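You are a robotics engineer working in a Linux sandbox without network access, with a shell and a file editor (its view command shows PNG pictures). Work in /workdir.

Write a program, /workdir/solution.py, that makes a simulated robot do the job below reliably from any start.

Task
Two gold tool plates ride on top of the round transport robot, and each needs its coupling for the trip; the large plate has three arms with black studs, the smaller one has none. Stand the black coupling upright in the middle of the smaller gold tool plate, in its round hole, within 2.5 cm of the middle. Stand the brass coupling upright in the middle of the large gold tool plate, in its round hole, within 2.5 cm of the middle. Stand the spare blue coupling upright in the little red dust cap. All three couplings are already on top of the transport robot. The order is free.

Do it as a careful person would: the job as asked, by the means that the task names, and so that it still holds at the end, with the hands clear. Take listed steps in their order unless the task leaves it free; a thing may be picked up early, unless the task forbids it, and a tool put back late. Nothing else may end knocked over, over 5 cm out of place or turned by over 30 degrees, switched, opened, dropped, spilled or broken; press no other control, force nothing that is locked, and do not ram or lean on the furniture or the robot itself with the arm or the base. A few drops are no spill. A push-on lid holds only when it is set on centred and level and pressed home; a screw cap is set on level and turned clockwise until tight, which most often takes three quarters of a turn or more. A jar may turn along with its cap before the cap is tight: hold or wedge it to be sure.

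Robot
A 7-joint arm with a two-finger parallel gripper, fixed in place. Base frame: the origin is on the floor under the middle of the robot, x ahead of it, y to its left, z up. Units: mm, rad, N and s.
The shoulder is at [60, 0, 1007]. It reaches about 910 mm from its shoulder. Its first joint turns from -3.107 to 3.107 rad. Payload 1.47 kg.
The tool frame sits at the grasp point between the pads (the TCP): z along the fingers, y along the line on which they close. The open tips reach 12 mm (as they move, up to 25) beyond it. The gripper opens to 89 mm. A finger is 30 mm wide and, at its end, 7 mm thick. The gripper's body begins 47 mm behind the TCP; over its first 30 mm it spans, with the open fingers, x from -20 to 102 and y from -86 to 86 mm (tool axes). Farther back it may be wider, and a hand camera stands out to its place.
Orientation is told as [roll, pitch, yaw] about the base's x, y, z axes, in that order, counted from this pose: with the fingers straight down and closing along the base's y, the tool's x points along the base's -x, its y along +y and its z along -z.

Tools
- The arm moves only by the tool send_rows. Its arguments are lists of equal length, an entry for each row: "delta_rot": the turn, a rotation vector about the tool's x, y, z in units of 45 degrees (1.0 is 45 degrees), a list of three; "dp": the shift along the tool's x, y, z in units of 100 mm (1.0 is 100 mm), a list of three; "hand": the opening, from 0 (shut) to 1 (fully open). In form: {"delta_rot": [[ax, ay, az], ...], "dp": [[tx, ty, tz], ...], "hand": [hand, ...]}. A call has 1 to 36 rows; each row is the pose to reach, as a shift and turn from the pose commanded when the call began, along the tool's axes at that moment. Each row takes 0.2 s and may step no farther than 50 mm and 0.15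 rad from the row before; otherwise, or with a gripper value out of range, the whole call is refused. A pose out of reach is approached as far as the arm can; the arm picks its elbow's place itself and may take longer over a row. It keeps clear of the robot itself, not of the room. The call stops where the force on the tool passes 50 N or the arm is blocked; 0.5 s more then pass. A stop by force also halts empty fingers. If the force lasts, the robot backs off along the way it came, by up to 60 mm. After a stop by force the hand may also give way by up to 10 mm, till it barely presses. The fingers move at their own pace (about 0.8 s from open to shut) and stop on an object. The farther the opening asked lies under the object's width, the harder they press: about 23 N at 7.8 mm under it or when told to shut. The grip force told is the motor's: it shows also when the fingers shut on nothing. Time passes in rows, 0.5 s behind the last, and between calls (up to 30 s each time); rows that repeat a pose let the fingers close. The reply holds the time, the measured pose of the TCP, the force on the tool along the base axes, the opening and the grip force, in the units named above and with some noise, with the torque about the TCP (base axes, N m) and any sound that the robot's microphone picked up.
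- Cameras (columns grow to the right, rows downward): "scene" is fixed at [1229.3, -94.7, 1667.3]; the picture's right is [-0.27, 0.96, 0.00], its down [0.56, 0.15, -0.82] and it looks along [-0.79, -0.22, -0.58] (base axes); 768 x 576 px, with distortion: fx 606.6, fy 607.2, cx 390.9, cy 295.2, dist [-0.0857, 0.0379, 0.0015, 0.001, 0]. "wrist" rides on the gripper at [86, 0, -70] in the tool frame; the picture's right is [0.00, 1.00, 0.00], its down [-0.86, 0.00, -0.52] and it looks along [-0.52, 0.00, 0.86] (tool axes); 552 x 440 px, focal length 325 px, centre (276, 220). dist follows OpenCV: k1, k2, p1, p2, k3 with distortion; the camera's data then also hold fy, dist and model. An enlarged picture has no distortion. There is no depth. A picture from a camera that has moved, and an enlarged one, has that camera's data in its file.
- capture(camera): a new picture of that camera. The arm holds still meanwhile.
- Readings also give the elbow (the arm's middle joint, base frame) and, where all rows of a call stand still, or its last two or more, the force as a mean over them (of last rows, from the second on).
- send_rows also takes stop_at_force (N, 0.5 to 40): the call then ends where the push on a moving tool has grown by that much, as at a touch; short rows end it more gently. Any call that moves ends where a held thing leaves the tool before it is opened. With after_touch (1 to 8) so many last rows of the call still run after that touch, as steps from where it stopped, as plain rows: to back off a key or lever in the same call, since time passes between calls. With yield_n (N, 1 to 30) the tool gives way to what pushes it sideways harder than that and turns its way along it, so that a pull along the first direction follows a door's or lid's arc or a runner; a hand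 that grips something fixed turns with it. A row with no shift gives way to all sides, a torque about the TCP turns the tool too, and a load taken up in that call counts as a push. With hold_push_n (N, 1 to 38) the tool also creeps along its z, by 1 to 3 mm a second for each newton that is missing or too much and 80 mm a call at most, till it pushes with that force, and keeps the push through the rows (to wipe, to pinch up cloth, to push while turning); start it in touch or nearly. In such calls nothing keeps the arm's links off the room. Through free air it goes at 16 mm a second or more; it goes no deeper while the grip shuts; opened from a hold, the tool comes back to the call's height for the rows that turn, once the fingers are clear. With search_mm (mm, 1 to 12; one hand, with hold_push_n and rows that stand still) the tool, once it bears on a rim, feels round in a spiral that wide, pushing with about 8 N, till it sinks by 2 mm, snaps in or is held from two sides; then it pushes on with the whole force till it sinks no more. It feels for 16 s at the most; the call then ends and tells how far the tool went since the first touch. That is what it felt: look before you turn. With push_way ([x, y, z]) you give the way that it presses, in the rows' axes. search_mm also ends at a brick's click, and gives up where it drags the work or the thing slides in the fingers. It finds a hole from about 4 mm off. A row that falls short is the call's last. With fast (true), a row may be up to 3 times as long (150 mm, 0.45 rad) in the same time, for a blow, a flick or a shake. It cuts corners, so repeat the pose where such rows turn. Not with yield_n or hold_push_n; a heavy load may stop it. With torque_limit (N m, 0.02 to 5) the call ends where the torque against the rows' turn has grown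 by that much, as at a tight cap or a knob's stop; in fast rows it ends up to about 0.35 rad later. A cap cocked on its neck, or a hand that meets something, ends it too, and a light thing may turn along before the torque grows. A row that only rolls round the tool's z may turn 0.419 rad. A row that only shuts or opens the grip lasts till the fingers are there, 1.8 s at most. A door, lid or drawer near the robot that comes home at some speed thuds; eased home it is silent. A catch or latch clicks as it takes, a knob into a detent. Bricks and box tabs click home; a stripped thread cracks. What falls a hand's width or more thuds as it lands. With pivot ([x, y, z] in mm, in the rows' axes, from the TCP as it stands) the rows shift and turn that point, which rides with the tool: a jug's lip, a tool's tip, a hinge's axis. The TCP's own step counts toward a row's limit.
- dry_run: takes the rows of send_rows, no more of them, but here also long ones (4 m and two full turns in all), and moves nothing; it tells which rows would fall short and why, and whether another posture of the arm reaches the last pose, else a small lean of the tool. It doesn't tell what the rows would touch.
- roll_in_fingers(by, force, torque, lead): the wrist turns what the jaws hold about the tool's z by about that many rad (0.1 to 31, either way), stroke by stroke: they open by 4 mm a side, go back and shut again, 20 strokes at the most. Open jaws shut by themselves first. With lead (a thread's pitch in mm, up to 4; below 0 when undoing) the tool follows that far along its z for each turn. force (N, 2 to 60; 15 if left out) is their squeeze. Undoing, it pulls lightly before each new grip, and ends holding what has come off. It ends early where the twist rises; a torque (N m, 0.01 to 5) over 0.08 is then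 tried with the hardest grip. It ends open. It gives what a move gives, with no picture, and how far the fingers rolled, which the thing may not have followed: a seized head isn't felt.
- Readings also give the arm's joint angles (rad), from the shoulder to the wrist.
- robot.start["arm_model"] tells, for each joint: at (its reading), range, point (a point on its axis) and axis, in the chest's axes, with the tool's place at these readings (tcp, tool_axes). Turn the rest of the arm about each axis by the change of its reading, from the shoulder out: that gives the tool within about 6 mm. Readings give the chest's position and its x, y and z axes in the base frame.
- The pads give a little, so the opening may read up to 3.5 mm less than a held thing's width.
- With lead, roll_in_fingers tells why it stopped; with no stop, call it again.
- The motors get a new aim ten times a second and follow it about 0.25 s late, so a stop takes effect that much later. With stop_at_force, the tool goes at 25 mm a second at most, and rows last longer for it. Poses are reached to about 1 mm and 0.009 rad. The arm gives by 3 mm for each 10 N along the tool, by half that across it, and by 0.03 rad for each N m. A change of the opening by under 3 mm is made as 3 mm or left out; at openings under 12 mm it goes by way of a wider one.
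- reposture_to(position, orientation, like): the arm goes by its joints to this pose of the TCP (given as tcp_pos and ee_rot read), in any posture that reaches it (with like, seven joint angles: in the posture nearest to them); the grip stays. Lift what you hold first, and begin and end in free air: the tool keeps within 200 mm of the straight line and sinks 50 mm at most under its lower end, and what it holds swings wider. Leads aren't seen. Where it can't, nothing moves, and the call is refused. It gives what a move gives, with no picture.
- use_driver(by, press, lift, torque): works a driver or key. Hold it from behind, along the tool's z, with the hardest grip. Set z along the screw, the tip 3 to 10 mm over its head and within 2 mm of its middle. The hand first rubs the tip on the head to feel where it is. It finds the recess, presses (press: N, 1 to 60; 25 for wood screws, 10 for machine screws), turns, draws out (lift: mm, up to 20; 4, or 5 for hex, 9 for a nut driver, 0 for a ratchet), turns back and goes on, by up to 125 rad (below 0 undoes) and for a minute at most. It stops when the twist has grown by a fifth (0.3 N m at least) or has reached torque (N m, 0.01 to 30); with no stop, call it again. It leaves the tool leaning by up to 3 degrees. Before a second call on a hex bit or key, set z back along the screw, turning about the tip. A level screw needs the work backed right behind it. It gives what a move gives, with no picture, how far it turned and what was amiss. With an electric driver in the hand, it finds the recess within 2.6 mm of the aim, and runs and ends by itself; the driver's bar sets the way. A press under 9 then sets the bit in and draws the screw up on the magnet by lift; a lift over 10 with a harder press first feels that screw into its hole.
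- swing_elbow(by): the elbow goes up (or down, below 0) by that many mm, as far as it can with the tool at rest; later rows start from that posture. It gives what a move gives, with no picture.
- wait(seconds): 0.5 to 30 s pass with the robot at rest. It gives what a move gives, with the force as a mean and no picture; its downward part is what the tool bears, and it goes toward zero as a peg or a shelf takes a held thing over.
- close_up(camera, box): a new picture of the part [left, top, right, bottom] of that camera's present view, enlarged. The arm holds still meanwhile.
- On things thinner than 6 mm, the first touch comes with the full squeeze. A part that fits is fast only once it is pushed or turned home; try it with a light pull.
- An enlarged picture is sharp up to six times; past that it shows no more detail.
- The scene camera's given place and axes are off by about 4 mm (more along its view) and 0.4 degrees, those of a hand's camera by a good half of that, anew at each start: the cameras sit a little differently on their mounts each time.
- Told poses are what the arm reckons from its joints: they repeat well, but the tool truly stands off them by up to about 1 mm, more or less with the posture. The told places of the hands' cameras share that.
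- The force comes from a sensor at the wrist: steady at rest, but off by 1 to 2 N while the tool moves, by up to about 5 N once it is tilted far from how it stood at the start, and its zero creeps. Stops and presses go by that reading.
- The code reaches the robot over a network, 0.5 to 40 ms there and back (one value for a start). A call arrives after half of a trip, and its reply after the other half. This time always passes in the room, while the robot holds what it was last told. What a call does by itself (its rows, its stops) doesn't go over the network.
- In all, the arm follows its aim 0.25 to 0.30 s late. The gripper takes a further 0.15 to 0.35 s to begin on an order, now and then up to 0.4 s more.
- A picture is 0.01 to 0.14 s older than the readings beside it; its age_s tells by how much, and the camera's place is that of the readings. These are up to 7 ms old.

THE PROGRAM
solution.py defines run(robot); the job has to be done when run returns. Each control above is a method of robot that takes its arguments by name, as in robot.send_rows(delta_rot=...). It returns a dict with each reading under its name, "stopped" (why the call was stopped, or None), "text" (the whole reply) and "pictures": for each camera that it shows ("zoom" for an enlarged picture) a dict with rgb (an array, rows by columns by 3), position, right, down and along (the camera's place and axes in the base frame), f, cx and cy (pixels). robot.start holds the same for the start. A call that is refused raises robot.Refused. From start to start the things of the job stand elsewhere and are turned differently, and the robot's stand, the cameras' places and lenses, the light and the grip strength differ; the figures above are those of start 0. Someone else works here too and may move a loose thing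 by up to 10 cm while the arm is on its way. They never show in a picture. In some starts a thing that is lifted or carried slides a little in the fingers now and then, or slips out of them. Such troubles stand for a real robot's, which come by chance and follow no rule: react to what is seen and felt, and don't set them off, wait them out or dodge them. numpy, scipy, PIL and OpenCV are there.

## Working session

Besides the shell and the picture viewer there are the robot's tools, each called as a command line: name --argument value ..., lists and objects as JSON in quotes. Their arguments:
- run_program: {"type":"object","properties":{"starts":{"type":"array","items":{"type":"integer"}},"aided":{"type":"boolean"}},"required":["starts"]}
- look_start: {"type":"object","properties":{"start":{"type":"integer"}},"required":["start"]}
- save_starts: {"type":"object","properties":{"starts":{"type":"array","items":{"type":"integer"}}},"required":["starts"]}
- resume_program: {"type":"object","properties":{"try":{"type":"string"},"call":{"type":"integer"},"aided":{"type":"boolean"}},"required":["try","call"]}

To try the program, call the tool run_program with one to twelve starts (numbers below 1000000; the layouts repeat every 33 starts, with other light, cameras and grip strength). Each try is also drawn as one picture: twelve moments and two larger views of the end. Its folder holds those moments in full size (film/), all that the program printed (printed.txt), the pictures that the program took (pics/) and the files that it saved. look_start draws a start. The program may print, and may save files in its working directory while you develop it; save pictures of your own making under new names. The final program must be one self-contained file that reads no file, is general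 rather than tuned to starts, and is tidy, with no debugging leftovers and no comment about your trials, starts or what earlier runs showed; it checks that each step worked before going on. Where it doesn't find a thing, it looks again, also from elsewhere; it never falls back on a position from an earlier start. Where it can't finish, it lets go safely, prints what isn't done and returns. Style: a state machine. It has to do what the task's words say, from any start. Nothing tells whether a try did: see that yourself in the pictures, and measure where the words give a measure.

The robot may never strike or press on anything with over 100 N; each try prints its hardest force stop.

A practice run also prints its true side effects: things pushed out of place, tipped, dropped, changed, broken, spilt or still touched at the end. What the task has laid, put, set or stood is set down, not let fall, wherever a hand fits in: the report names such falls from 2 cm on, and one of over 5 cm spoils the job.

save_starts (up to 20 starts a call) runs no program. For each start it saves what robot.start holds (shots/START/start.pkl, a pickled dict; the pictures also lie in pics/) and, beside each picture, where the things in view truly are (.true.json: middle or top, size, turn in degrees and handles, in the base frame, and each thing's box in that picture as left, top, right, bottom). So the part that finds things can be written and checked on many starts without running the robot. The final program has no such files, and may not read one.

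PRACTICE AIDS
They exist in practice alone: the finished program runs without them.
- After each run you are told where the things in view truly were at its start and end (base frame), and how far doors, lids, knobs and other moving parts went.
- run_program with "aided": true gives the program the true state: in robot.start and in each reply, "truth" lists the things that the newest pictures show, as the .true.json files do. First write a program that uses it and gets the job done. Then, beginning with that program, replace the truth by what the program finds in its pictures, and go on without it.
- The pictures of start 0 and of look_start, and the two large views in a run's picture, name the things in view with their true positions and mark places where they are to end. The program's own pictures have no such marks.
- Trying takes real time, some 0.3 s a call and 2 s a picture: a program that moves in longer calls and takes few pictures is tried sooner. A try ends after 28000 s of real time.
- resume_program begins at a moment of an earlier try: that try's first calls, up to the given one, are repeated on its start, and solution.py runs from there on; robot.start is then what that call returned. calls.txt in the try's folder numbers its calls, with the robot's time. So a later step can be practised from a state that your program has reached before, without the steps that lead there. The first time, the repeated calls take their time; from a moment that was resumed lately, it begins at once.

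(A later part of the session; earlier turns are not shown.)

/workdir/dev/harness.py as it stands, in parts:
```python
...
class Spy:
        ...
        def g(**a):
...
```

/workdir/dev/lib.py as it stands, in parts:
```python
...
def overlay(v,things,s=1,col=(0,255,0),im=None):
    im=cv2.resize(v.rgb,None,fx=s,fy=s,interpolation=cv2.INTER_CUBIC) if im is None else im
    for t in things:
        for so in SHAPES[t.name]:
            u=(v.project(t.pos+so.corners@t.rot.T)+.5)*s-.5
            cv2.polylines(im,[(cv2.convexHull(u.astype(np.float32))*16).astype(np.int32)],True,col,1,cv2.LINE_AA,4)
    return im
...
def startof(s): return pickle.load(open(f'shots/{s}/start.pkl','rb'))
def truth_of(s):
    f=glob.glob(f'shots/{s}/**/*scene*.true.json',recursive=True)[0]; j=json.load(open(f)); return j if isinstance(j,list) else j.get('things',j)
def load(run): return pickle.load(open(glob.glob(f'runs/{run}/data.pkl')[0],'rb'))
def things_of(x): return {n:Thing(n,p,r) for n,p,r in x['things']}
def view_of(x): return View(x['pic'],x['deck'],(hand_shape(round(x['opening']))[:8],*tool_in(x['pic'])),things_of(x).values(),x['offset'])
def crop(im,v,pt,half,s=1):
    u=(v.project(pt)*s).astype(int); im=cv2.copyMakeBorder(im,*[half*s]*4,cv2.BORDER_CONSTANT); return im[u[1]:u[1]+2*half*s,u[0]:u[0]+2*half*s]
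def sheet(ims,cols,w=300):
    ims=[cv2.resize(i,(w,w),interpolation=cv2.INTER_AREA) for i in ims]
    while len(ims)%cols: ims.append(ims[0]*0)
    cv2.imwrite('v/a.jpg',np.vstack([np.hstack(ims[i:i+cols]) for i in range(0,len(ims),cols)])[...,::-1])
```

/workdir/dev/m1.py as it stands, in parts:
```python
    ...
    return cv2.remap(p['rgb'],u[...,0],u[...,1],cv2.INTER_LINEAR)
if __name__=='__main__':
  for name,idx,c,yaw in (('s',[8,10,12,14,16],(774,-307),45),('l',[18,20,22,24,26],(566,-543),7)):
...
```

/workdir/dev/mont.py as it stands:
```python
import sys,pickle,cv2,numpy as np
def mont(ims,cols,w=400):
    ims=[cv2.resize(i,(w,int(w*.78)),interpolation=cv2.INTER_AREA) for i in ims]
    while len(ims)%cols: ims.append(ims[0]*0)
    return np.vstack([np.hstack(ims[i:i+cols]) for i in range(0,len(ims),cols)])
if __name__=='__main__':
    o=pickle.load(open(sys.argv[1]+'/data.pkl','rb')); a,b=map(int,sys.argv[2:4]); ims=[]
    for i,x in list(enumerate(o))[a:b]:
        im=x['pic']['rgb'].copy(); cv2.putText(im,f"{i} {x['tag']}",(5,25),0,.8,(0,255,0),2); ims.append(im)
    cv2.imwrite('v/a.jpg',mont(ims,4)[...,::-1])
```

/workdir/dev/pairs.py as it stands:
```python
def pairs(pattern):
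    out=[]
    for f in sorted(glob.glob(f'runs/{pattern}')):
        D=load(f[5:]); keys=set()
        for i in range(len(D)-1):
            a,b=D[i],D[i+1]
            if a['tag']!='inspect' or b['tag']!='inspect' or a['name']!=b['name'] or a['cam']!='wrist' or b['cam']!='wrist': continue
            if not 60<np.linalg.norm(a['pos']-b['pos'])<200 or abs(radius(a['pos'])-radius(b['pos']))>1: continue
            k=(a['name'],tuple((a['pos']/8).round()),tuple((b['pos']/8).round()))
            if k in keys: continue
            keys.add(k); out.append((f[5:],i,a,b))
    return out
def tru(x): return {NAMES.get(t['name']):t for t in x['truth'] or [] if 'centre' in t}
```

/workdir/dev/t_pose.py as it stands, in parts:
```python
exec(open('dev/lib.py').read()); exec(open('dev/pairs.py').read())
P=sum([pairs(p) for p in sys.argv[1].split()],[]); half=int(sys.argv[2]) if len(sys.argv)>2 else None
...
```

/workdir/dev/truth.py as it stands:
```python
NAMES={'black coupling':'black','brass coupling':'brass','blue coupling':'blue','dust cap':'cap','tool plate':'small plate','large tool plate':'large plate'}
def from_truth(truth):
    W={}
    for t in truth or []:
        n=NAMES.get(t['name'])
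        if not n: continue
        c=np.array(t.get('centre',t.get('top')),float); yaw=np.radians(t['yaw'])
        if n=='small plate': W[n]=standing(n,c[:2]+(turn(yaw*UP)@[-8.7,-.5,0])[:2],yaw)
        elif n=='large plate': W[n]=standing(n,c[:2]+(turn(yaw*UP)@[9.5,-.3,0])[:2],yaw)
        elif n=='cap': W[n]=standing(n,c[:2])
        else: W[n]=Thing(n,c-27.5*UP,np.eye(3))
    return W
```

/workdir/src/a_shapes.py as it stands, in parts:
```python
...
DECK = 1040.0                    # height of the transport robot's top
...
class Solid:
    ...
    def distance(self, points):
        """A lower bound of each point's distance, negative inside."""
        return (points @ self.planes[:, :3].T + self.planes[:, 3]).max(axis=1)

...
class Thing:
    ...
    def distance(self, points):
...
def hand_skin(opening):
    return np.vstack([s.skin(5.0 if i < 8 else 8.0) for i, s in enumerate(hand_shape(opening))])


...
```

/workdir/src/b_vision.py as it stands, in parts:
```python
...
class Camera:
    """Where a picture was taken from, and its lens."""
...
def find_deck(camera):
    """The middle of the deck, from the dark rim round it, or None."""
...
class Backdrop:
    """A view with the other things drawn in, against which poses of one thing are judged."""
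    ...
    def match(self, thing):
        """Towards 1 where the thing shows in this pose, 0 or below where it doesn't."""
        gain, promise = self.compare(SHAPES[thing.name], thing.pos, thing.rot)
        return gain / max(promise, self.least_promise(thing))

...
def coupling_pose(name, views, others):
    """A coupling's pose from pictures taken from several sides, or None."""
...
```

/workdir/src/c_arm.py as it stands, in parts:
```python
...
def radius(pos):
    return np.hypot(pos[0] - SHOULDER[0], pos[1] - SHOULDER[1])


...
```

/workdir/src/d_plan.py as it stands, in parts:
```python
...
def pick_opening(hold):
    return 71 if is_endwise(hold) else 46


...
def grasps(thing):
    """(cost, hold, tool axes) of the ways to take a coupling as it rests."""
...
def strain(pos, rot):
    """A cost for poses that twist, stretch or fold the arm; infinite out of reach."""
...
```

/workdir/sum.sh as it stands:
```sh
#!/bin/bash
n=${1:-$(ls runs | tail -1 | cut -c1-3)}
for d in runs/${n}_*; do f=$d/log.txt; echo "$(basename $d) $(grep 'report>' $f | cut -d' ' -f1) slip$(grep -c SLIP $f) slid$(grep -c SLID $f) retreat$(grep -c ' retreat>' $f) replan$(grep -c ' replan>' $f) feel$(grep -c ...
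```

```bash
cd /workdir && ./sum.sh; for s in 2 5; do echo == $s; cut -c1-150 runs/018_start$s/log.txt | head -70; done
```

```text
018_start16 390s slip0 slid0 retreat0 replan0 feel0 stir0 search30 stop0 low0 err0 RESULT [(black, 0.6, 1075.0, 0), (brass, 2.9, 1070.0, 61), (blue, 442.8, 1055.0, 85)]
018_start19 457s slip1 slid0 retreat0 replan1 feel0 stir0 search30 stop0 low0 err0 RESULT [(black, 6.2, 1071.0, 60), (brass, 5.0, 1071.0, 60), (blue, 144.8, 1067.0, 0)]
018_start2 428s slip4 slid0 retreat0 replan0 feel0 stir1 search0 stop0 low0 err0 RESULT [(black, 3.8, 1070.0, 108), (brass, 0.9, 1075.0, 0), (blue, 0.0, 1073.0, 0)]
018_start23 496s slip5 slid0 retreat0 replan0 feel0 stir2 search30 stop0 low0 err0 RESULT [(black, 17.8, 1075.0, 43), (brass, 1134.7, 15.0, 85), (blue, 1.0, 1073.0, 0)]
018_start3 215s slip0 slid0 retreat0 replan0 feel0 stir1 search0 stop0 low0 err0 RESULT [(black, 4.5, 1071.0, 60), (brass, 0.7, 1075.0, 0), (blue, 0.0, 1073.0, 0)]
018_start5 198s slip0 slid0 retreat0 replan0 feel0 stir0 search0 stop0 low0 err0 RESULT [(black, 1.0, 1075.0, 0), (brass, 39.9, 1082.0, 85), (blue, 362.6, 1082.0, 85)]
== 2
9s #0 begin>choose cpu4 off [-0.7 -2.5 -1.9] large plate e[-0.2  0.8] small plate e[-2.1  0.3] cap e[-0.  -0.7]
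14s #2 inspect>plan cpu2 black@[ 469 -229 1068] e[-0.1  0.5  0. ] lean 0/0
14s #2 plan>approach cpu1 t45 pick 2 [  0. -45.   0.] seat 2 [ -0. -45.  -0.]
23s #5 approach>grasp cpu1 black@[ 470 -230 1068] e[0.5 0.  0. ] lean 0/0
27s #5 grasp>carry cpu0 black@[ 470 -230 1068] e[  0.5  -1.  -80. ] lean 0/0 gap 29.7
      DROP black small plate 50
32s #5 carry>lost cpu0 black@[ 470 -230 1068] e[-332.5  -20.    -3. ] lean 0/108 small plate e[-2.1  0.3]
35s #6 lost>choose cpu1 black@[ 806 -208 1054] e[  4.3   1.5 -16. ] lean 87/108 az 55
40s #8 inspect>plan cpu2 black@[ 803 -209 1070] e[ 1.3  0.8 -0.3] lean 96/108 az 56
40s #8 plan>choose cpu0 black@[ 803 -209 1070] e[ 1.3  0.8 -0.3] lean 96/108 az 56
47s #10 inspect>plan cpu2 brass@[ 461 -429 1068] e[0.4 0.2 0. ] lean 0/0
47s #10 plan>approach cpu1 t55 pick 2 [ -0. -55.  -0.] seat 6 [-14. -53. -15.]
57s #13 approach>grasp cpu1 brass@[ 461 -429 1068] e[0.2 0.  0. ] lean 0/0
61s #13 grasp>carry cpu0 brass@[ 461 -429 1068] e[ -0.8  -1.  -81. ] lean 0/1 gap 29.9
      DROP brass large plate 41
66s #13 carry>lost cpu0 brass@[ 461 -429 1068] e[-222.8   35.     0. ] lean 0/180 large plate e[-0.8  1.1]
69s #14 lost>choose cpu0 brass@[ 683 -466 1068] e[-0.6 -2.1  0. ] lean 0/180
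73s #16 inspect>plan cpu2 brass@[ 684 -464 1067] e[-0.5 -0.4 -0.6] lean 179/180 az -17
73s #16 plan>approach cpu1 t-120 pick 10 [-47. -38. -52.] lay 30 [ 28.  17. -59.]
84s #19 approach>grasp cpu1 brass@[ 684 -464 1067] e[-0.1 -0.3 -0.6] lean 179/180 az -7
      stop: SLIP [ 682. -448. 1153.] [0.8, -2.0, 0.0] gap 0.0
88s #19 grasp>carry cpu0 brass@[ 684 -464 1067] e[15.9 -5.3 -0.6] lean 179/180 az -7 gap 0.0
88s #19 carry>lost cpu0 brass@[ 684 -464 1067] e[15.9 -5.3 -0.6] lean 179/180 az -7 large plate e[0.2 0.5]
90s #20 lost>choose cpu1 brass@[ 668 -457 1068] e[0.5 1.5 0. ] lean 0/180
96s #22 inspect>plan cpu2 brass@[ 668 -460 1066] e[ 0.2 -0.5 -1.5] lean 179/180 az 164
96s #22 plan>choose cpu1 brass@[ 668 -460 1066] e[ 0.2 -0.5 -1.5] lean 179/180 az 164
104s #24 inspect>plan cpu2 blue@[ 379 -172 1068] e[1.3 0.2 0. ] lean 0/0
104s #24 plan>approach cpu0 t10 pick 0 [ -0. -10.  -0.] seat 0 [  0. -10.   0.]
113s #27 approach>grasp cpu0 blue@[ 378 -171 1068] e[0.2 0.5 0. ] lean 0/0
116s #27 grasp>carry cpu0 blue@[ 378 -171 1068] e[ -0.8   0.5 -81. ] lean 0/0 gap 29.9
      stop: SLIP [ 570. -180. 1170.] [-0.5, -1.0, 0.0] gap 0.0
      DROP blue small plate 76
121s #27 carry>lost cpu0 blue@[ 378 -171 1068] e[-116.8  -50.5   12. ] lean 0/85 cap e[-0.5 -0.6]
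124s #28 lost>choose cpu1 blue@[ 495 -121 1054] e[ 0.5 -0.3 -1. ] lean 87/85 az 135
129s #30 inspect>plan cpu3 blue@[ 495 -120 1054] e[-0.4  0.6 -1. ] lean 87/85 az 135
129s #30 plan>approach cpu2 t70 pick 5 [ -9. -15. 149.] seat 2 [  0. -70.   0.]
144s #33 approach>grasp cpu1 blue@[ 495 -121 1054] e[ 0.4  0.3 -1. ] lean 87/85 az 133
148s #33 grasp>carry cpu0 blue@[ 495 -121 1054] e[  0.4  -1.7 -81. ] lean 87/85 az 133 gap 29.9
156s #34 carry>lower cpu1 blue@[ 370 -230 1153] e[ 0.6 -0.4 -1.5] lean 0/2 cap e[-0.6 -0.2]
167s #35 lower>stir cpu1 blue@[ 473 -309 1101] e[-1.6 -0.2 26.5] lean 0/2 cap e[ 0.2 -0.3] touch 0.2
176s #36 stir>release cpu1 blue@[ 475 -309 1077] e[-0.3 -0.3  2.7] lean 0/2 touch 0.3
178s #36 release>choose cpu0 blue@[ 475 -310 1074] e[ 0.6 -0.6  0.1] lean 0/0
182s #38 inspect>choose cpu0 blue@[ 474 -309 1073] e[ 0.2 -0.4 -0.5] lean 0/0
188s #40 inspect>plan cpu2 black@[ 804 -209 1069] e[ 1.8  1.  -1.8] lean 96/108 az 55
188s #40 plan>choose cpu0 black@[ 804 -209 1069] e[ 1.8  1.  -1.8] lean 96/108 az 55
194s #42 inspect>plan cpu3 brass@[ 668 -459 1067] e[-0.3  0.2 -0.2] lean 179/180 az -126
194s #42 plan>choose cpu1 brass@[ 668 -459 1067] e[-0.3  0.2 -0.2] lean 179/180 az -126
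202s #44 inspect>plan cpu3 black@[ 804 -209 1069] e[ 2.4  0.9 -1.9] lean 98/108 az 56
202s #44 plan>choose cpu0 black@[ 804 -209 1069] e[ 2.4  0.9 -1.9] lean 98/108 az 56
208s #46 inspect>plan cpu3 black@[ 803 -209 1071] e[0.8 0.5 0. ] lean 100/108 az 53
208s #46 plan>choose cpu0 black@[ 803 -209 1071] e[0.8 0.5 0. ] lean 100/108 az 53
214s #48 inspect>plan cpu3 black@[ 803 -208 1071] e[0.5 1.8 0.4] lean 90/108 az -123
214s #48 plan>choose cpu0 black@[ 803 -208 1071] e[0.5 1.8 0.4] lean 90/108 az -123
221s #50 inspect>plan cpu2 brass@[ 667 -459 1067] e[-1.  -0.2 -0.2] lean 180/180 az -143
221s #50 plan>approach cpu1 t-110 pick 16 [-59. -38. -57.] lay 27 [ 0. 23.  0.]
232s #53 approach>grasp cpu1 brass@[ 668 -460 1067] e[-0.4 -0.5 -0.2] lean 180/180 az -130
236s #53 grasp>carry cpu0 brass@[ 668 -460 1067] e[ -0.4  -0.5 -80.2] lean 180/180 az -130 gap 29.7
241s #54 carry>lower cpu0 brass@[ 439 -204 1135] e[-1.3  1.3 -2. ] lean 87/87 az 152 large plate e[ 0.4 -0.2]
250s #55 lower>release cpu0 brass@[ 439 -204 1083] e[-1.3  0.3 26. ] lean 87/86 az 152 large plate e[ 0.4 -0.2] touch 2.8
253s #55 release>choose cpu0 brass@[ 439 -204 1057] e[-1.4  4.5  1.8] lean 87/85 az 152
258s #57 inspect>plan cpu2 brass@[ 440 -208 1054] e[ 0.5  0.1 -1. ] lean 87/85 az 153
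258s #57 plan>approach cpu2 t-40 pick 2 [  1. -47.   2.] stand 17 [-34.  21.  58.]
269s #60 approach>grasp cpu1 brass@[ 440 -208 1054] e[ 0.4  0.1 -1. ] lean 87/85 az 153
      stop: SLIP [ 422. -199. 1146.] [-0.6, -1.2, 0.1] gap 0.0
273s #60 grasp>carry cpu0 brass@[ 440 -208 1054] e[20.4  5.1 -1. ] lean 87/85 az 153 gap 0.0
273s #60 carry>lost cpu0 brass@[ 440 -208 1054] e[20.4  5.1 -1. ] lean 87/85 az 153 large plate e[ 0.4 -0.2]
274s #61 lost>choose cpu0 brass@[ 420 -213 1054] e[ 0.   0.2 -1. ] lean 87/85 az 147
278s #63 inspect>plan cpu2 brass@[ 420 -212 1054] e[ 0.1  0.6 -1. ] lean 87/85 az 148
278s #63 plan>approach cpu2 t-40 pick 2 [ -1. -47.  -1.] stand 17 [-34.  21.  58.]
289s #66 approach>grasp cpu1 brass@[ 420 -213 1054] e[ 0.4  0.4 -1. ] lean 87/85 az 147
== 5
8s #0 begin>choose cpu4 off [-1.6 -1.8 -0.2] large plate e[ 2.3 -0.2] small plate e[-1.3  1.7] cap e[-1.1 -0.2]
12s #2 inspect>plan cpu1 black@[ 226 -554 1068] e[ 0.2 -0.3  0. ] lean 0/0
12s #2 plan>approach cpu0 t45 pick 2 [ -0. -45.  -0.] seat 2 [  8. -44.  10.]
20s #5 approach>grasp cpu1 black@[ 226 -555 1068] e[ 0.4 -0.8  0. ] lean 0/0
24s #5 grasp>carry cpu0 black@[ 226 -555 1068] e[ -0.6  -0.8 -81. ] lean 0/0 gap 30.1
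      DROP black small plate 26
30s #5 carry>lost cpu0 black@[ 226 -555 1068] e[-325.6   15.2  -27. ] lean 0/0 small plate e[-1.3  1.7]
33s #6 lost>choose cpu1 black@[ 551 -571 1095] e[-0.6 -1.2  0.5] lean 0/0
37s #8 inspect>plan cpu2 black@[ 551 -570 1095] e[-0.8  0.4  0.5] lean 0/0
37s #8 plan>approach cpu0 t45 pick 2 [ -0. -45.  -0.] seat 2 [  8. -44.  10.]
46s #11 approach>grasp cpu1 black@[ 552 -571 1095] e[-0.1 -1.4  0.5] lean 0/0
50s #11 grasp>carry cpu0 black@[ 552 -571 1095] e[  0.9  -2.4 -79.5] lean 0/0 gap 29.5
52s #12 carry>lower cpu0 black@[ 494 -554 1155] e[ 0.4 -0.7  0.5] lean 0/0 small plate e[-0.3 -0.9]
62s #13 lower>release cpu0 black@[ 547 -599 1103] e[-1.2  0.6 26.5] lean 0/0 small plate e[ 0.1 -1.4] touch 0.7
64s #13 release>choose cpu0 black@[ 547 -600 1076] e[-0.8 -0.8  0.2] lean 0/0
69s #15 inspect>choose cpu1 black@[ 548 -600 1075] e[-0.4 -0.7 -0.5] lean 0/0
75s #17 inspect>plan cpu2 brass@[ 129 -412 1068] e[-0.2  0.4  0. ] lean 0/0
75s #17 plan>approach cpu0 t60 pick 4 [ -0. -60.  -0.] seat 3 [ -5. -60.  -5.]
84s #20 approach>grasp cpu1 brass@[ 129 -412 1068] e[-0.3  0.1  0. ] lean 0/0
88s #20 grasp>carry cpu0 brass@[ 129 -412 1068] e[ -0.3   0.1 -81. ] lean 0/0 gap 29.5
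      DROP brass large plate 82
94s #20 carry>lost cpu0 brass@[ 129 -412 1068] e[-181.3  401.1  -15. ] lean 0/85 large plate e[2.  0.2]
97s #21 lost>choose cpu1 brass@[ 307 -812 1095] e[-2.8  0.8 12.5] lean 0/85
101s #23 inspect>plan cpu2 brass@[ 309 -812 1082] e[-1.1  0.7 -0.5] lean 87/85 az -132
101s #23 plan>choose cpu0 brass@[ 309 -812 1082] e[-1.1  0.7 -0.5] lean 87/85 az -132
110s #25 inspect>plan cpu1 blue@[ 293 -439 1068] e[0.5 0.1 0. ] lean 0/0
110s #25 plan>approach cpu0 t10 pick 0 [ -0. -10.  -0.] seat 0 [ -0. -10.   0.]
118s #28 approach>grasp cpu0 blue@[ 293 -439 1068] e[ 0.3 -0.1  0. ] lean 0/0
122s #28 grasp>carry cpu0 blue@[ 293 -439 1068] e[  0.3  -0.1 -80. ] lean 0/0 gap 30.1
      DROP blue small plate 50
127s #28 carry>lost cpu0 blue@[ 293 -439 1068] e[-212.7  170.9  -15. ] lean 0/85 cap e[ 0.2 -0.4]
130s #29 lost>choose cpu1 blue@[ 506 -611 1082] e[-0.  -0.5 -0.5] lean 87/85 az -78
134s #31 inspect>plan cpu2 blue@[ 506 -609 1082] e[-0.5  0.7 -0.5] lean 87/85 az 98
134s #31 plan>choose cpu1 blue@[ 506 -609 1082] e[-0.5  0.7 -0.5] lean 87/85 az 98
142s #33 inspect>plan cpu3 brass@[ 309 -812 1082] e[-1.4  0.9 -0.5] lean 87/85 az -133
142s #33 plan>choose cpu0 brass@[ 309 -812 1082] e[-1.4  0.9 -0.5] lean 87/85 az -133
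150s #35 inspect>plan cpu3 blue@[ 506 -609 1082] e[-0.4  1.1 -0.5] lean 87/85 az 98
150s #35 plan>choose cpu1 blue@[ 506 -609 1082] e[-0.4  1.1 -0.5] lean 87/85 az 98
158s #37 inspect>plan cpu2 brass@[ 309 -813 1082] e[-1.  -0.  -0.5] lean 87/85 az -134
158s #37 plan>choose cpu0 brass@[ 309 -813 1082] e[-1.  -0.  -0.5] lean 87/85 az -134
163s #39 inspect>plan cpu4 brass@[ 309 -813 1082] e[-1.4  0.5 -0.5] lean 87/85 az -133
163s #39 plan>choose cpu0 brass@[ 309 -813 1082] e[-1.4  0.5 -0.5] lean 87/85 az -133
171s #41 inspect>plan cpu2 brass@[ 308 -812 1082] e[-1.6  0.6 -0.5] lean 87/85 az -133
171s #41 plan>choose cpu0 brass@[ 308 -812 1082] e[-1.6  0.6 -0.5] lean 87/85 az -133
178s #43 inspect>plan cpu2 blue@[ 506 -609 1082] e[-0.3  1.  -0.5] lean 87/85 az 98
178s #43 plan>choose cpu1 blue@[ 506 -609 1082] e[-0.3  1.  -0.5] lean 87/85 az 98
183s #45 inspect>plan cpu3 blue@[ 506 -609 1082] e[-0.3  1.  -0.5] lean 87/85 az 98
183s #45 plan>choose cpu1 blue@[ 506 -609 1082] e[-0.3  1.  -0.5] lean 87/85 az 98
190s #47 inspect>plan cpu2 blue@[ 506 -609 1082] e[-0.2  0.9 -0.5] lean 87/85 az 98
190s #47 plan>choose cpu1 blue@[ 506 -609 1082] e[-0.2  0.9 -0.5] lean 87/85 az 98
196s #49 inspect>choose cpu1 black@[ 548 -600 1075] e[-0.2 -1.  -0.5] lean 0/0
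198s #49 finish>report cpu0 
198s #49 report>None cpu0 
RESULT [('black', 1.0, 1075.0, 0), ('brass', 39.9, 1082.0, 85), ('blue', 362.6, 1082.0, 85)]
```

```bash
cd /workdir && grep -h -B1 -A4 SLIP runs/01[47]_*/log.txt | grep -E 'SLIP|lost>|inspect>' | cut -c1-130
```

```text
      stop: SLIP [ 344. -492. 1178.] [0.2, -0.5, -0.7] gap 0.0
65s #15 lost>choose cpu1 brass@[ 350 -497 1068] e[-0.2 -1.2  0. ] lean 0/0
69s #17 inspect>plan cpu1 brass@[ 351 -497 1068] e[ 0.7 -1.2  0. ] lean 0/0
      stop: SLIP [ 349.  408. 1178.] [1.0, -1.1, 0.4] gap 0.0
29s #7 lost>choose cpu1 black@[ 388  398 1054] e[-1.6  1.3 -1. ] lean 87/85 az -25
33s #9 inspect>plan cpu2 black@[ 389  398 1054] e[-1.2  0.9 -1. ] lean 87/85 az -25
      stop: SLIP [ 347.  354. 1169.] [1.5, -1.3, -0.1] gap 0.0
58s #13 lost>choose cpu1 black@[ 338  335 1054] e[-0.2  0.7 -1. ] lean 87/85 az -107
62s #15 inspect>plan cpu2 black@[ 337  334 1054] e[-0.6  0.5 -1. ] lean 87/85 az -107
      stop: SLIP [ 508.   89. 1175.] [0.2, -0.3, 0.4] gap 0.0
198s #44 lost>choose cpu0 blue@[ 460  108 1054] e[-1.   0.5 -1. ] lean 87/85 az 163
203s #46 inspect>plan cpu2 blue@[ 459  108 1054] e[-1.8  0.6 -1. ] lean 87/85 az 163
      stop: SLIP [ 407.  150. 1165.] [0.4, -1.2, 0.3] gap 0.0
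226s #50 lost>choose cpu0 blue@[ 453  159 1068] e[-0.6  0.4  0. ] lean 0/0
231s #52 inspect>plan cpu1 blue@[ 453  160 1068] e[-1.3  0.8  0. ] lean 0/0
      stop: SLIP [ 453.  159. 1176.] [0.3, -0.5, 0.1] gap 0.0
245s #56 lost>choose cpu0 blue@[ 421  207 1054] e[-1.   0.9 -1. ] lean 87/85 az 131
249s #58 inspect>plan cpu1 blue@[ 420  207 1054] e[-1.8  1.4 -1. ] lean 87/85 az 128
      stop: SLIP [ 682. -112. 1178.] [-0.6, -0.5, -0.5] gap 0.0
28s #6 lost>choose cpu1 black@[ 677  -66 1054] e[-0.2  0.2 -1. ] lean 87/85 az 101
33s #8 inspect>plan cpu2 black@[ 676  -66 1054] e[-1.4  0.3 -1. ] lean 87/85 az 99
      stop: SLIP [ 539.  618. 1177.] [-0.7, 0.0, -0.1] gap 0.0
28s #6 lost>choose cpu1 black@[ 513  655 1054] e[ 0.5 -0.1 -1. ] lean 87/85 az 144
32s #8 inspect>plan cpu2 black@[ 511  654 1054] e[-1. -1. -1.] lean 87/85 az 140
      stop: SLIP [ 490.  417. 1170.] [-0.8, -0.3, 0.4] gap 0.0
88s #19 lost>choose cpu0 black@[ 442  441 1054] e[-0.2 -0.3 -1. ] lean 87/85 az 138
94s #21 inspect>plan cpu3 black@[ 442  440 1054] e[-0.5 -0.8 -1. ] lean 87/85 az 136
      stop: SLIP [ 216. -428. 1177.] [0.1, 0.0, 0.9] gap 0.0
69s #18 lost>choose cpu2 brass@[ 155 -498 1054] e[-0.8  0.6 -1. ] lean 87/85 az -138
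76s #20 inspect>plan cpu2 brass@[ 155 -499 1054] e[-1.4  0.3 -1. ] lean 87/85 az -136
      stop: SLIP [ 172. -579. 1180.] [-0.1, -0.2, 1.2] gap 0.0
134s #31 lost>choose cpu1 brass@[ 163 -506 1054] e[-1.1  0.5 -1. ] lean 87/85 az 112
139s #33 inspect>plan cpu2 brass@[ 163 -506 1054] e[-1.1  0.8 -1. ] lean 87/85 az 112
      stop: SLIP [ 308. -380. 1178.] [-0.2, 0.0, 0.3] gap 0.0
234s #53 lost>choose cpu0 blue@[ 312 -397 1054] e[-1.4  0.2 -1. ] lean 87/85 az -39
239s #55 inspect>plan cpu2 blue@[ 312 -397 1054] e[-1.2  0.3 -1. ] lean 87/85 az 141
      stop: SLIP [ 212. -717. 1172.] [0.7, 0.2, 0.7] gap 0.0
335s #73 lost>choose cpu1 black:-
      stop: SLIP [ 564. -188. 1177.] [0.1, 0.3, -0.3] gap 0.0
32s #7 lost>choose cpu1 black@[ 637 -185 1054] e[-0.3  1.2 -1. ] lean 87/85 az -1
36s #9 inspect>plan cpu2 black@[ 637 -185 1054] e[ 0.2  0.9 -1. ] lean 87/85 az -1
```

```bash
cd /workdir && for s in 3 16 19 23; do echo == $s; grep -vE 'plan>choose|search>choose|carry>lost|grasp>carry|approach>grasp|stir>|release>' runs/018_start$s/log.txt | cut -c1-118 | awk '{k=$3 $5 $6; if (k!=p) print; p=k}' | head -34; done
```

```text
== 3
8s #0 begin>choose cpu4 off [ 0.8 -0.2 -2.8] large plate e[0.5 1.1] small plate e[1.1 1.9] cap e[0.3 1.5]
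11s #1 choose>choose cpu0 black@[ 409  317 1068] e[0.2 0.3 0. ] lean 0/0
15s #3 inspect>plan cpu3 black@[ 409  317 1068] e[0.1 0.5 0. ] lean 0/0
15s #3 plan>approach cpu1 t50 pick 2 [ -0. -50.   0.] seat 3 [ -9. -49. -10.]
      DROP black small plate 22
37s #7 lost>choose cpu0 black@[ 677  500 1068] e[ -1.7 -12.   -4. ] lean 0/60
41s #9 inspect>plan cpu3 black@[ 680  513 1068] e[ 0.5  0.5 -3.3] lean 74/60 az -92
50s #11 inspect>plan cpu2 brass@[ 547  107 1068] e[0.4 0.6 0. ] lean 0/0
50s #11 plan>approach cpu1 t40 pick 1 [ -0. -40.   0.] seat 2 [ -4. -40.  -5.]
      DROP brass large plate 58
71s #15 lost>choose cpu1 brass@[ 794  177 1095] e[0.  0.9 0.5] lean 0/0
75s #17 inspect>plan cpu2 brass@[ 793  177 1095] e[-1.1  1.4  0.5] lean 0/0
75s #17 plan>approach cpu1 t40 pick 2 [ -0. -40.   0.] seat 2 [ -4. -40.  -5.]
90s #21 carry>lower cpu0 brass@[ 736  122 1155] e[ 0.9  2.3 -0.5] lean 0/0 large plate e[0.5 1.1]
101s #22 lower>release cpu1 brass@[ 798  128 1103] e[ 0.3  1.8 26.5] lean 0/0 large plate e[0.7 1.7] touch 0.8
107s #24 inspect>choose cpu1 brass@[ 799  127 1075] e[ 1.4  1.4 -0.5] lean 0/0
113s #26 inspect>plan cpu2 blue@[ 516  277 1068] e[0.4 0.4 0. ] lean 0/0
113s #26 plan>approach cpu1 t25 pick 1 [  0. -25.   0.] seat 1 [  0. -25.   0.]
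      DROP blue small plate 50
134s #30 lost>choose cpu0 blue@[ 604  443 1054] e[-2.  0. -1.] lean 87/85 az -174
139s #32 inspect>plan cpu3 blue@[ 605  443 1054] e[-1.1  0.3 -1. ] lean 87/85 az -175
139s #32 plan>approach cpu1 t60 pick 6 [-15. -22. 145.] seat 2 [ -0. -60.  -0.]
164s #36 carry>lower cpu0 blue@[ 459  234 1153] e[0.1 1.4 0.5] lean 0/2 cap e[0.1 0.8]
175s #37 lower>stir cpu0 blue@[ 546  286 1101] e[-0.9  1.8 26.5] lean 0/2 cap e[0.1 0.8] touch 0.8
190s #40 inspect>choose cpu0 blue@[ 547  286 1073] e[-0.1  0.6 -0.5] lean 0/0
194s #42 inspect>plan cpu2 black@[ 678  512 1068] e[ 0.8  0.4 -3.1] lean 74/60 az -94
205s #46 inspect>plan cpu2 black@[ 677  512 1068] e[ 0.5  0.3 -3.5] lean 75/60 az -94
212s #48 inspect>choose cpu1 brass@[ 799  127 1075] e[ 1.1  1.3 -0.5] lean 0/0
215s #48 finish>report cpu0 
215s #48 report>None cpu0 
RESULT [('black', 4.5, 1071.0, 60), ('brass', 0.7, 1075.0, 0), ('blue', 0.0, 1073.0, 0)]
== 16
11s #0 begin>choose cpu5 off [ 2.1 -2.1  3.4] large plate e[-1.1  1.3] small plate e[-2.7  0.8] cap e[-0.2 -0.6]
16s #2 inspect>plan cpu2 black@[ 711 -283 1068] e[-0.8  0.6  0. ] lean 0/0
16s #2 plan>approach cpu1 t55 pick 2 [  0. -55.  -0.] seat 7 [-28. -47. -30.]
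      DROP black small plate 82
38s #6 lost>choose cpu1 black@[ 438 -572 1054] e[ 0.8  0.1 -1. ] lean 87/85 az 131
43s #8 inspect>plan cpu2 black@[ 437 -572 1054] e[ 0.1  0.2 -1. ] lean 87/85 az 132
43s #8 plan>approach cpu1 t-30 pick 3 [  9. -56.   9.] stand 20 [-30.   1.  89.]
64s #12 carry>lower cpu1 black@[ 507 -246 1148] e[-0.2  0.1  1. ] lean 0/2 small plate e[-1.2  1. ]
74s #13 lower>release cpu1 black@[ 507 -246 1096] e[-0.2  0.1 27. ] lean 0/2 small plate e[-1.2  1. ] touch 1.6
83s #15 inspect>plan cpu1 black@[ 506 -246 1068] e[-1.1  0.5  0. ] lean 0/0
83s #15 plan>approach cpu1 t50 pick 2 [  0. -50.   0.] seat 7 [ -0. -50.  -0.]
100s #19 carry>lower cpu0 black@[ 495 -573 1155] e[-0.8  1.7 -1.5] lean 0/0 small plate e[-1.3  1.2]
110s #20 lower>release cpu0 black@[ 542 -635 1103] e[-1.6  0.7 26.5] lean 0/0 small plate e[-0.5  1.2] touch 0.6
117s #22 inspect>choose cpu1 black@[ 544 -636 1075] e[ 0.2  0.1 -0.5] lean 0/0
123s #24 inspect>plan cpu2 brass@[ 593 -174 1068] e[-0.8  0.2  0. ] lean 0/0
123s #24 plan>approach cpu2 t10 pick 0 [ -0. -10.   0.] seat 3 [ -2. -10. -10.]
      DROP brass large plate 31
145s #28 lost>choose cpu1 brass@[ 383 -363 1068] e[-8.8 -9.5 -3. ] lean 0/61
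154s #31 inspect>choose cpu6 brass:-
337s #101 inspect>plan cpu3 blue@[ 401 -195 1068] e[-1.1  0.5  0. ] lean 0/0
337s #101 plan>approach cpu0 t30 pick 1 [ -0. -30.  -0.] seat 1 [  0. -30.  -0.]
      DROP blue small plate 36
362s #105 lost>choose cpu1 blue@[ 702 -605 1054] e[-0.5 -0.2 -1. ] lean 87/85 az -173
367s #107 inspect>plan cpu3 blue@[ 702 -605 1054] e[ 0.2  0.3 -1. ] lean 87/85 az -171
386s #113 inspect>choose cpu1 black@[ 544 -636 1075] e[-0.3 -0.4 -0.5] lean 0/0
390s #113 finish>report cpu0 
390s #113 report>None cpu0 
RESULT [('black', 0.6, 1075.0, 0), ('brass', 2.9, 1070.0, 61), ('blue', 442.8, 1055.0, 85)]
== 19
8s #0 begin>choose cpu4 off [-1.6 -0.8  0.3] large plate e[-0.2 -0.4] small plate e[-1.8 -0.2] cap e[-0.7 -0.1]
14s #2 inspect>plan cpu3 black@[ 270 -368 1068] e[-1.3 -0.2  0. ] lean 0/0
14s #2 plan>approach cpu1 t30 pick 1 [  0. -30.   0.] seat 2 [ -5. -30. -10.]
      DROP black small plate 18
37s #6 lost>choose cpu1 black@[ 354 -624 1075] e[-8.4 -6.2  3.5] lean 0/60
42s #8 inspect>plan cpu3 black@[ 360 -620 1064] e[-2.2 -2.3 -7. ] lean 94/60 az -132
51s #10 inspect>plan cpu2 brass@[ 219 -439 1068] e[-1.5  0.1  0. ] lean 0/0
51s #10 plan>approach cpu1 t55 pick 2 [ -0. -55.   0.] seat 5 [  5. -55.   5.]
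      DROP brass large plate 17
74s #14 lost>choose cpu1 brass@[ 189 -824 1068] e[ -0.6 -10.7  -4. ] lean 0/60
80s #16 inspect>plan cpu2 brass@[ 192 -831 1062] e[  2.2 -18.2  -9.7] lean 162/60 az -48
88s #18 inspect>plan cpu2 blue@[ 440 -501 1068] e[-0.9  0.3  0. ] lean 0/0
88s #18 plan>approach cpu0 t15 pick 1 [ -0. -15.  -0.] seat 1 [  0. -15.  -0.]
      DROP blue large plate 70
111s #22 lost>choose cpu1 blue@[ 258 -703 1068] e[-1.4  0.   0. ] lean 0/0
117s #24 inspect>plan cpu3 blue@[ 258 -703 1068] e[-1.4  0.3  0. ] lean 0/0
117s #24 plan>approach cpu0 t35 pick 1 [  0. -35.   0.] seat 1 [ -0. -35.  -0.]
      stop: SLIP [ 246. -378. 1180.] [0.0, -0.3, -0.1] gap 0.0
139s #28 lost>choose cpu0 blue@[ 240 -345 1054] e[-1.4  1.4 -1. ] lean 87/85 az 106
145s #30 inspect>plan cpu2 blue@[ 240 -345 1054] e[-1.4  1.1 -1. ] lean 87/85 az 107
145s #30 plan>approach cpu1 t-40 pick 15 [ -1. -48. -15.] stand 18 [ 34.  21. -58.]
163s #34 carry>lower cpu0 blue@[ 274 -418 1148] e[-0.8  0.6  0. ] lean 0/2 cap e[ -1.4 -37.1]
173s #35 lower>release cpu0 blue@[ 274 -418 1096] e[ 0.2  0.6 27. ] lean 0/2 cap e[ -1.4 -37.1] touch 1.7
183s #37 inspect>plan cpu2 blue@[ 273 -418 1068] e[-1.   0.2  0. ] lean 0/0
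183s #37 plan>approach cpu0 t10 pick 0 [ -0. -10.  -0.] seat 0 [  0. -10.   0.]
199s #42 carry>replan cpu2 blue@[ 220 -275 1153] e[-1.   0.8 -1.5] lean 0/0 cap:-
199s #42 replan>carry cpu0 blue@[ 220 -275 1153] e[-1.   0.8 -1.5] lean 0/0
204s #43 carry>lower cpu0 blue@[ 188 -410 1148] e[ 0.3  1.6 -1. ] lean 0/0 cap:-
214s #44 lower>release cpu0 blue@[ 187 -409 1094] e[-1.9  2.  25.9] lean 1/0 cap:- touch -0.1
395s #106 inspect>plan cpu3 black@[ 358 -623 1064] e[-3.9 -4.9 -7.9] lean 86/60 az 47
404s #108 inspect>plan cpu2 brass@[ 192 -830 1063] e[  2.3 -17.2  -8.8] lean 162/60 az -46
411s #110 inspect>plan cpu4 black@[ 361 -618 1069] e[-0.7  0.1 -2.3] lean 61/60 az -141
419s #112 inspect>plan cpu2 black@[ 359 -619 1068] e[-2.6 -0.6 -3.9] lean 93/60 az -132
425s #114 inspect>plan cpu4 black@[ 361 -618 1069] e[-0.6 -0.2 -3. ] lean 62/60 az -140
== 23
11s #0 begin>choose cpu4 off [-2.7  1.9  4.8] large plate e[0.8 0.8] small plate e[1.1 1.3] cap e[ 0.8 -0.5]
16s #2 inspect>plan cpu3 black@[ 476  106 1068] e[ 0.5 -0.3  0. ] lean 0/0
16s #2 plan>approach cpu1 t30 pick 1 [ -0. -30.   0.] seat 3 [-10. -28. -20.]
      stop: SLIP [ 473.  106. 1173.] [0.4, 1.4, 0.5] gap 0.0
32s #6 lost>choose cpu0 black@[ 477  104 1068] e[ 1.2 -0.1  0. ] lean 0/0
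36s #8 inspect>plan cpu3 black@[ 476  104 1068] e[0.3 0.3 0. ] lean 0/0
36s #8 plan>approach cpu1 t30 pick 1 [ -0. -30.  -0.] seat 3 [-10. -28. -20.]
      DROP black small plate 31
58s #12 lost>choose cpu1 black@[ 660  373 1068] e[-3.  10.1 -8. ] lean 0/43
63s #14 inspect>plan cpu3 black@[ 663  363 1075] e[ 0.1  0.3 -0.5] lean 41/43 az 109
71s #16 inspect>plan cpu1 brass@[ 392  184 1068] e[-0.2 -0.7  0. ] lean 0/0
71s #16 plan>approach cpu1 t40 pick 2 [ -0. -40.   0.] seat 4 [ -7. -39. -10.]
      stop: SLIP [ 474.  192. 1177.] [0.7, 1.7, 1.2] gap 0.0
      DROP brass large plate 82
89s #20 lost>choose cpu0 brass@[ 421  144 1054] e[ 0.1 -1.4 -1. ] lean 87/85 az -145
93s #22 inspect>plan cpu3 brass@[ 421  145 1054] e[ 0.3 -0.3 -1. ] lean 87/85 az -145
93s #22 plan>approach cpu2 t-50 pick 2 [  9. -36.  14.] stand 18 [ 42.  26. -58.]
      stop: SLIP [ 405.  134. 1150.] [0.1, 1.5, 1.4] gap 0.0
112s #26 lost>choose cpu0 brass@[ 396  150 1054] e[ 0.8 -0.3 -1. ] lean 87/85 az -153
116s #28 inspect>plan cpu3 brass@[ 395  150 1054] e[ 0.1 -0.3 -1. ] lean 87/85 az -152
116s #28 plan>approach cpu2 t-50 pick 3 [  2. -37.   4.] stand 18 [-42.  26.  58.]
      stop: SLIP [ 392.  172. 1158.] [0.3, 0.7, 0.0] gap 0.0
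134s #32 lost>choose cpu0 brass:-
174s #49 choose>choose cpu1 brass:-
306s #97 inspect>plan cpu2 blue@[ 521  213 1068] e[ 0.4 -0.4  0. ] lean 0/0
306s #97 plan>approach cpu0 t10 pick 0 [ -0. -10.   0.] seat 0 [  0. -10.   0.]
      stop: SLIP [ 521.  212. 1175.] [0.0, 0.0, 0.3] gap 0.0
321s #101 lost>choose cpu0 blue@[ 518  215 1068] e[ 0.5 -0.6  0. ] lean 0/0
325s #103 inspect>plan cpu2 blue@[ 518  216 1068] e[ 0.6 -0.3  0. ] lean 0/0
325s #103 plan>approach cpu0 t10 pick 0 [ -0. -10.   0.] seat 0 [ -0. -10.   0.]
      DROP blue large plate 17
346s #107 lost>choose cpu1 blue@[ 808   68 1075] e[-8.4  1.8  4.5] lean 0/62
351s #109 inspect>plan cpu2 blue@[ 804   69 1068] e[-12.2   3.1  -3. ] lean 0/62
351s #109 plan>approach cpu1 t40 pick 9 [-17. -36. -25.] seat 1 [  0. -40.   0.]
```

```bash
cd /workdir && cat > dev/t_odd.py <<'E'
exec(open('dev/lib.py').read()); exec(open('dev/pairs.py').read())
def odd(pattern):
    out=[]; seen=set()
    for run,i,a,b in pairs(pattern):
        n=a['name']; T={**tru(a),**tru(b)}
        if n not in T: continue
        c=np.array(T[n]['centre']); k=(run,n,tuple(c//6))
        if k in seen or (T[n]['tilt']<3 and c[2]<1080) or (c[2]<1057 and radius(c)<800): continue
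        seen.add(k); out.append((run,i,a,b,n,c,T[n]['tilt']))
    return out
if __name__=='__main__' and len(sys.argv)>1 and sys.argv[0].endswith('t_odd.py'):
  ims=[]
  for run,i,a,b,n,c,tilt in odd(sys.argv[1]):
    V=[view_of(a),view_of(b)]; W=things_of(b); others=[w for k,w in W.items() if k!=n]; t=coupling_pose(n,V,others)
    s=f'{run} {i} {n} r{radius(c):.0f} z{c[2]:.0f} tilt{tilt}'
    for v in V:
        im=crop(overlay(v,[t] if t else [],3),v,c,50,3).copy(); cv2.putText(im,f'{run[9:]} {n} {tilt}',(4,18),0,.6,(255,255,255),2); ims.append(im)
    if not t: print(s,'NONE'); continue
    G=[(t.middle-rot@h.middle,rot,h) for _,h,rot in grasps(t)]; G=[g for g in G if strain(*g[:2])<np.inf]
    def room(pos,rot,h):
        p=pos+hand_skin(pick_opening(h))@rot.T; return min([p[:,2].min()-DECK]+[o.distance(p[p[:,2]<DECK+95]) for o in others])
    r=sorted([room(*g) for g in G])[::-1]
    print(s,'e',(t.middle-c).round(),'lean',round(np.degrees(t.lean)),'match',np.round([Backdrop(v,others).match(t) for v in V],2),'reachable',len(G),'room',np.round(r[:3],1))
  sheet(ims,8,200)
E
python dev/t_odd.py '018_*'
```

```text
018_start16 29 brass r485 z1070 tilt61 NONE
018_start16 106 blue r882 z1055 tilt85 e [ 0.  0. -0.] lean 87 match [0.85 0.81] reachable 0 room []
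018_start19 7 black r688 z1071 tilt60 e [-2. -1. -5.] lean 92 match [0.59 0.69] reachable 242 room [-4.2 -5.6 -5.6]
018_start19 15 brass r823 z1071 tilt60 e [  1. -19. -10.] lean 162 match [0.48 0.46] reachable 112 room [-10.4 -12.7 -12.7]
018_start2 7 black r771 z1070 tilt108 e [1. 0. 1.] lean 101 match [0.83 0.73] reachable 24 room [ -9.6 -10.1 -10.3]
018_start2 15 brass r778 z1067 tilt180 e [-0. -0. -0.] lean 179 match [0.68 0.83] reachable 216 room [11.1  9.8  9.6]
018_start2 21 brass r762 z1067 tilt180 e [ 0. -1. -1.] lean 180 match [0.82 0.67] reachable 276 room [9.  7.4 5.1]
018_start23 13 black r704 z1075 tilt43 e [ 0.  0. -0.] lean 42 match [0.83 0.87] reachable 185 room [-4.1 -4.3 -4.4]
018_start23 108 blue r759 z1070 tilt62 e [-12.   3.  -2.] lean 0 match [0.67 0.8 ] reachable 156 room [4.1 4.1 4.1]
018_start23 116 blue r567 z1071 tilt83 e [ 0. -0. -0.] lean 86 match [0.83 0.84] reachable 348 room [14.7 14.6 14.5]
018_start3 8 black r803 z1071 tilt60 e [ 0.  0. -3.] lean 73 match [0.68 0.79] reachable 23 room [-6.1 -6.2 -7. ]
018_start3 16 brass r755 z1094 tilt0 e [-1.  1.  1.] lean 0 match [0.59 0.54] reachable 125 room [25.5 25.5 25.1]
018_start3 41 black r802 z1071 tilt60 e [ 1.  1. -3.] lean 73 match [0.67 0.79] reachable 32 room [-5.  -5.2 -5.4]
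018_start5 7 black r753 z1094 tilt0 e [-1.  0.  1.] lean 0 match [0.75 0.65] reachable 127 room [24.2 23.9 22.9]
018_start5 22 brass r851 z1082 tilt85 e [-1.  1.  0.] lean 87 match [0.59 0.5 ] reachable 14 room [ 1.1 -1.8 -2.3]
018_start5 30 blue r756 z1082 tilt85 e [-0.  1.  0.] lean 87 match [0.79 0.85] reachable 258 room [-0.9 -0.9 -0.9]
```

View /workdir/v/a.jpg

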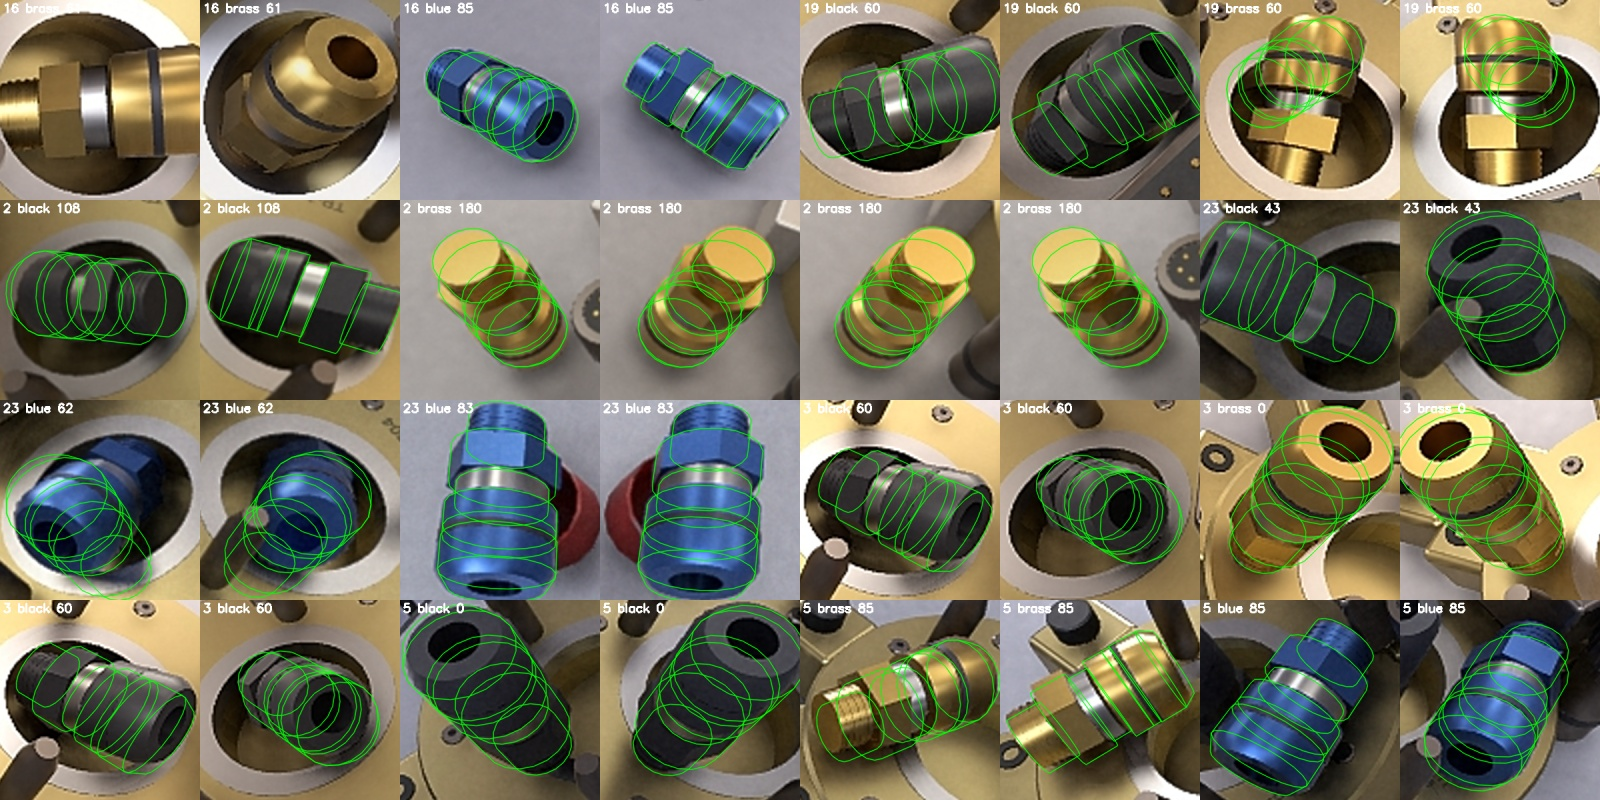

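```bash
cd /workdir && python - <<'E'
exec(open('dev/lib.py').read()); exec(open('dev/pairs.py').read())
D=load('018_start19'); ims=[]
for i in range(27,47):
    x=D[i]; T={NAMES.get(t['name']):t for t in x['truth'] or []}
    c=T.get('cap'); print(i,x['tag'],x['cam'],x['pos'].round(),c and (c.get('centre'),c.get('tilt')), things_of(x).get('cap') and things_of(x)['cap'].pos.round(), 'edge',c and c.get('centre') and round(350-np.linalg.norm(np.array(c['centre'][:2])-x['deck'])))
    if i in (28,30,33,34,35,41,42,46): ims.append(x['pic']['rgb'])
cv2.imwrite('v/a.jpg',mont(ims,4,400)[...,::-1])
print(D[0]['deck'])
R=[]
for s in range(33):
    W=from_truth(truth_of(s)); deck=find_deck(Camera(startof(s)['pictures']['scene']))
    R.append([350-np.linalg.norm(W[n].pos[:2]-deck) for n in ('black','brass','blue','cap')]+[radius(deck)]+[radius(W[n].pos) for n in ('black','brass','blue','cap','small plate','large plate')])
print(np.percentile(R,[0,10,25,50,75,100],axis=0).round())
E
```

```text
27 approach wrist [ 257. -700. 1098.] ([243.0, -314.0, 1049.0], 0) [ 243. -314. 1040.] edge 24
28 lost wrist [ 246. -378. 1180.] (None, None) [ 243. -314. 1040.] edge None
29 inspect wrist [ 127. -321. 1150.] (None, None) [ 243. -314. 1040.] edge None
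30 inspect wrist [ 285. -239. 1150.] (None, None) [ 243. -314. 1040.] edge None
31 approach wrist [ 236. -345. 1153.] None [ 243. -314. 1040.] edge None
32 approach wrist [ 237. -345. 1113.] None [ 243. -314. 1040.] edge None
33 approach wrist [ 237. -345. 1073.] None [ 243. -314. 1040.] edge None
34 carry wrist [ 264. -434. 1149.] None [ 243. -314. 1040.] edge None
35 lower wrist [ 264. -434. 1097.] None [ 243. -314. 1040.] edge None
36 inspect wrist [ 156. -384. 1150.] (None, None) [ 243. -314. 1040.] edge None
37 inspect wrist [ 315. -302. 1150.] (None, None) [ 243. -314. 1040.] edge None
38 approach wrist [ 273. -417. 1175.] None [ 243. -314. 1040.] edge None
39 approach wrist [ 273. -417. 1135.] None [ 243. -314. 1040.] edge None
40 approach wrist [ 273. -417. 1095.] None [ 243. -314. 1040.] edge None
41 carry wrist [ 220. -275. 1181.] (None, None) [ 243. -314. 1040.] edge None
42 carry scene [ 220. -275. 1181.] (None, None) None edge None
43 carry wrist [ 188. -410. 1175.] None None edge None
44 lower wrist [ 188. -410. 1123.] None None edge None
45 search wrist [ 214. -266. 1190.] None None edge None
46 search scene [ 214. -266. 1190.] None None edge None
[ 260. -640.]
[[ 22.  33.  41.  19. 619. 299. 346. 393. 340. 673. 442.]
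 [ 71.  47.  98.  44. 625. 423. 371. 426. 365. 703. 502.]
 [ 99.  67. 116.  66. 637. 454. 411. 466. 395. 720. 648.]
 [147.  94. 148. 122. 659. 487. 510. 508. 497. 766. 748.]
 [214. 146. 185. 184. 685. 567. 574. 565. 562. 792. 802.]
 [259. 341. 315. 312. 700. 793. 801. 658. 749. 837. 845.]]
```

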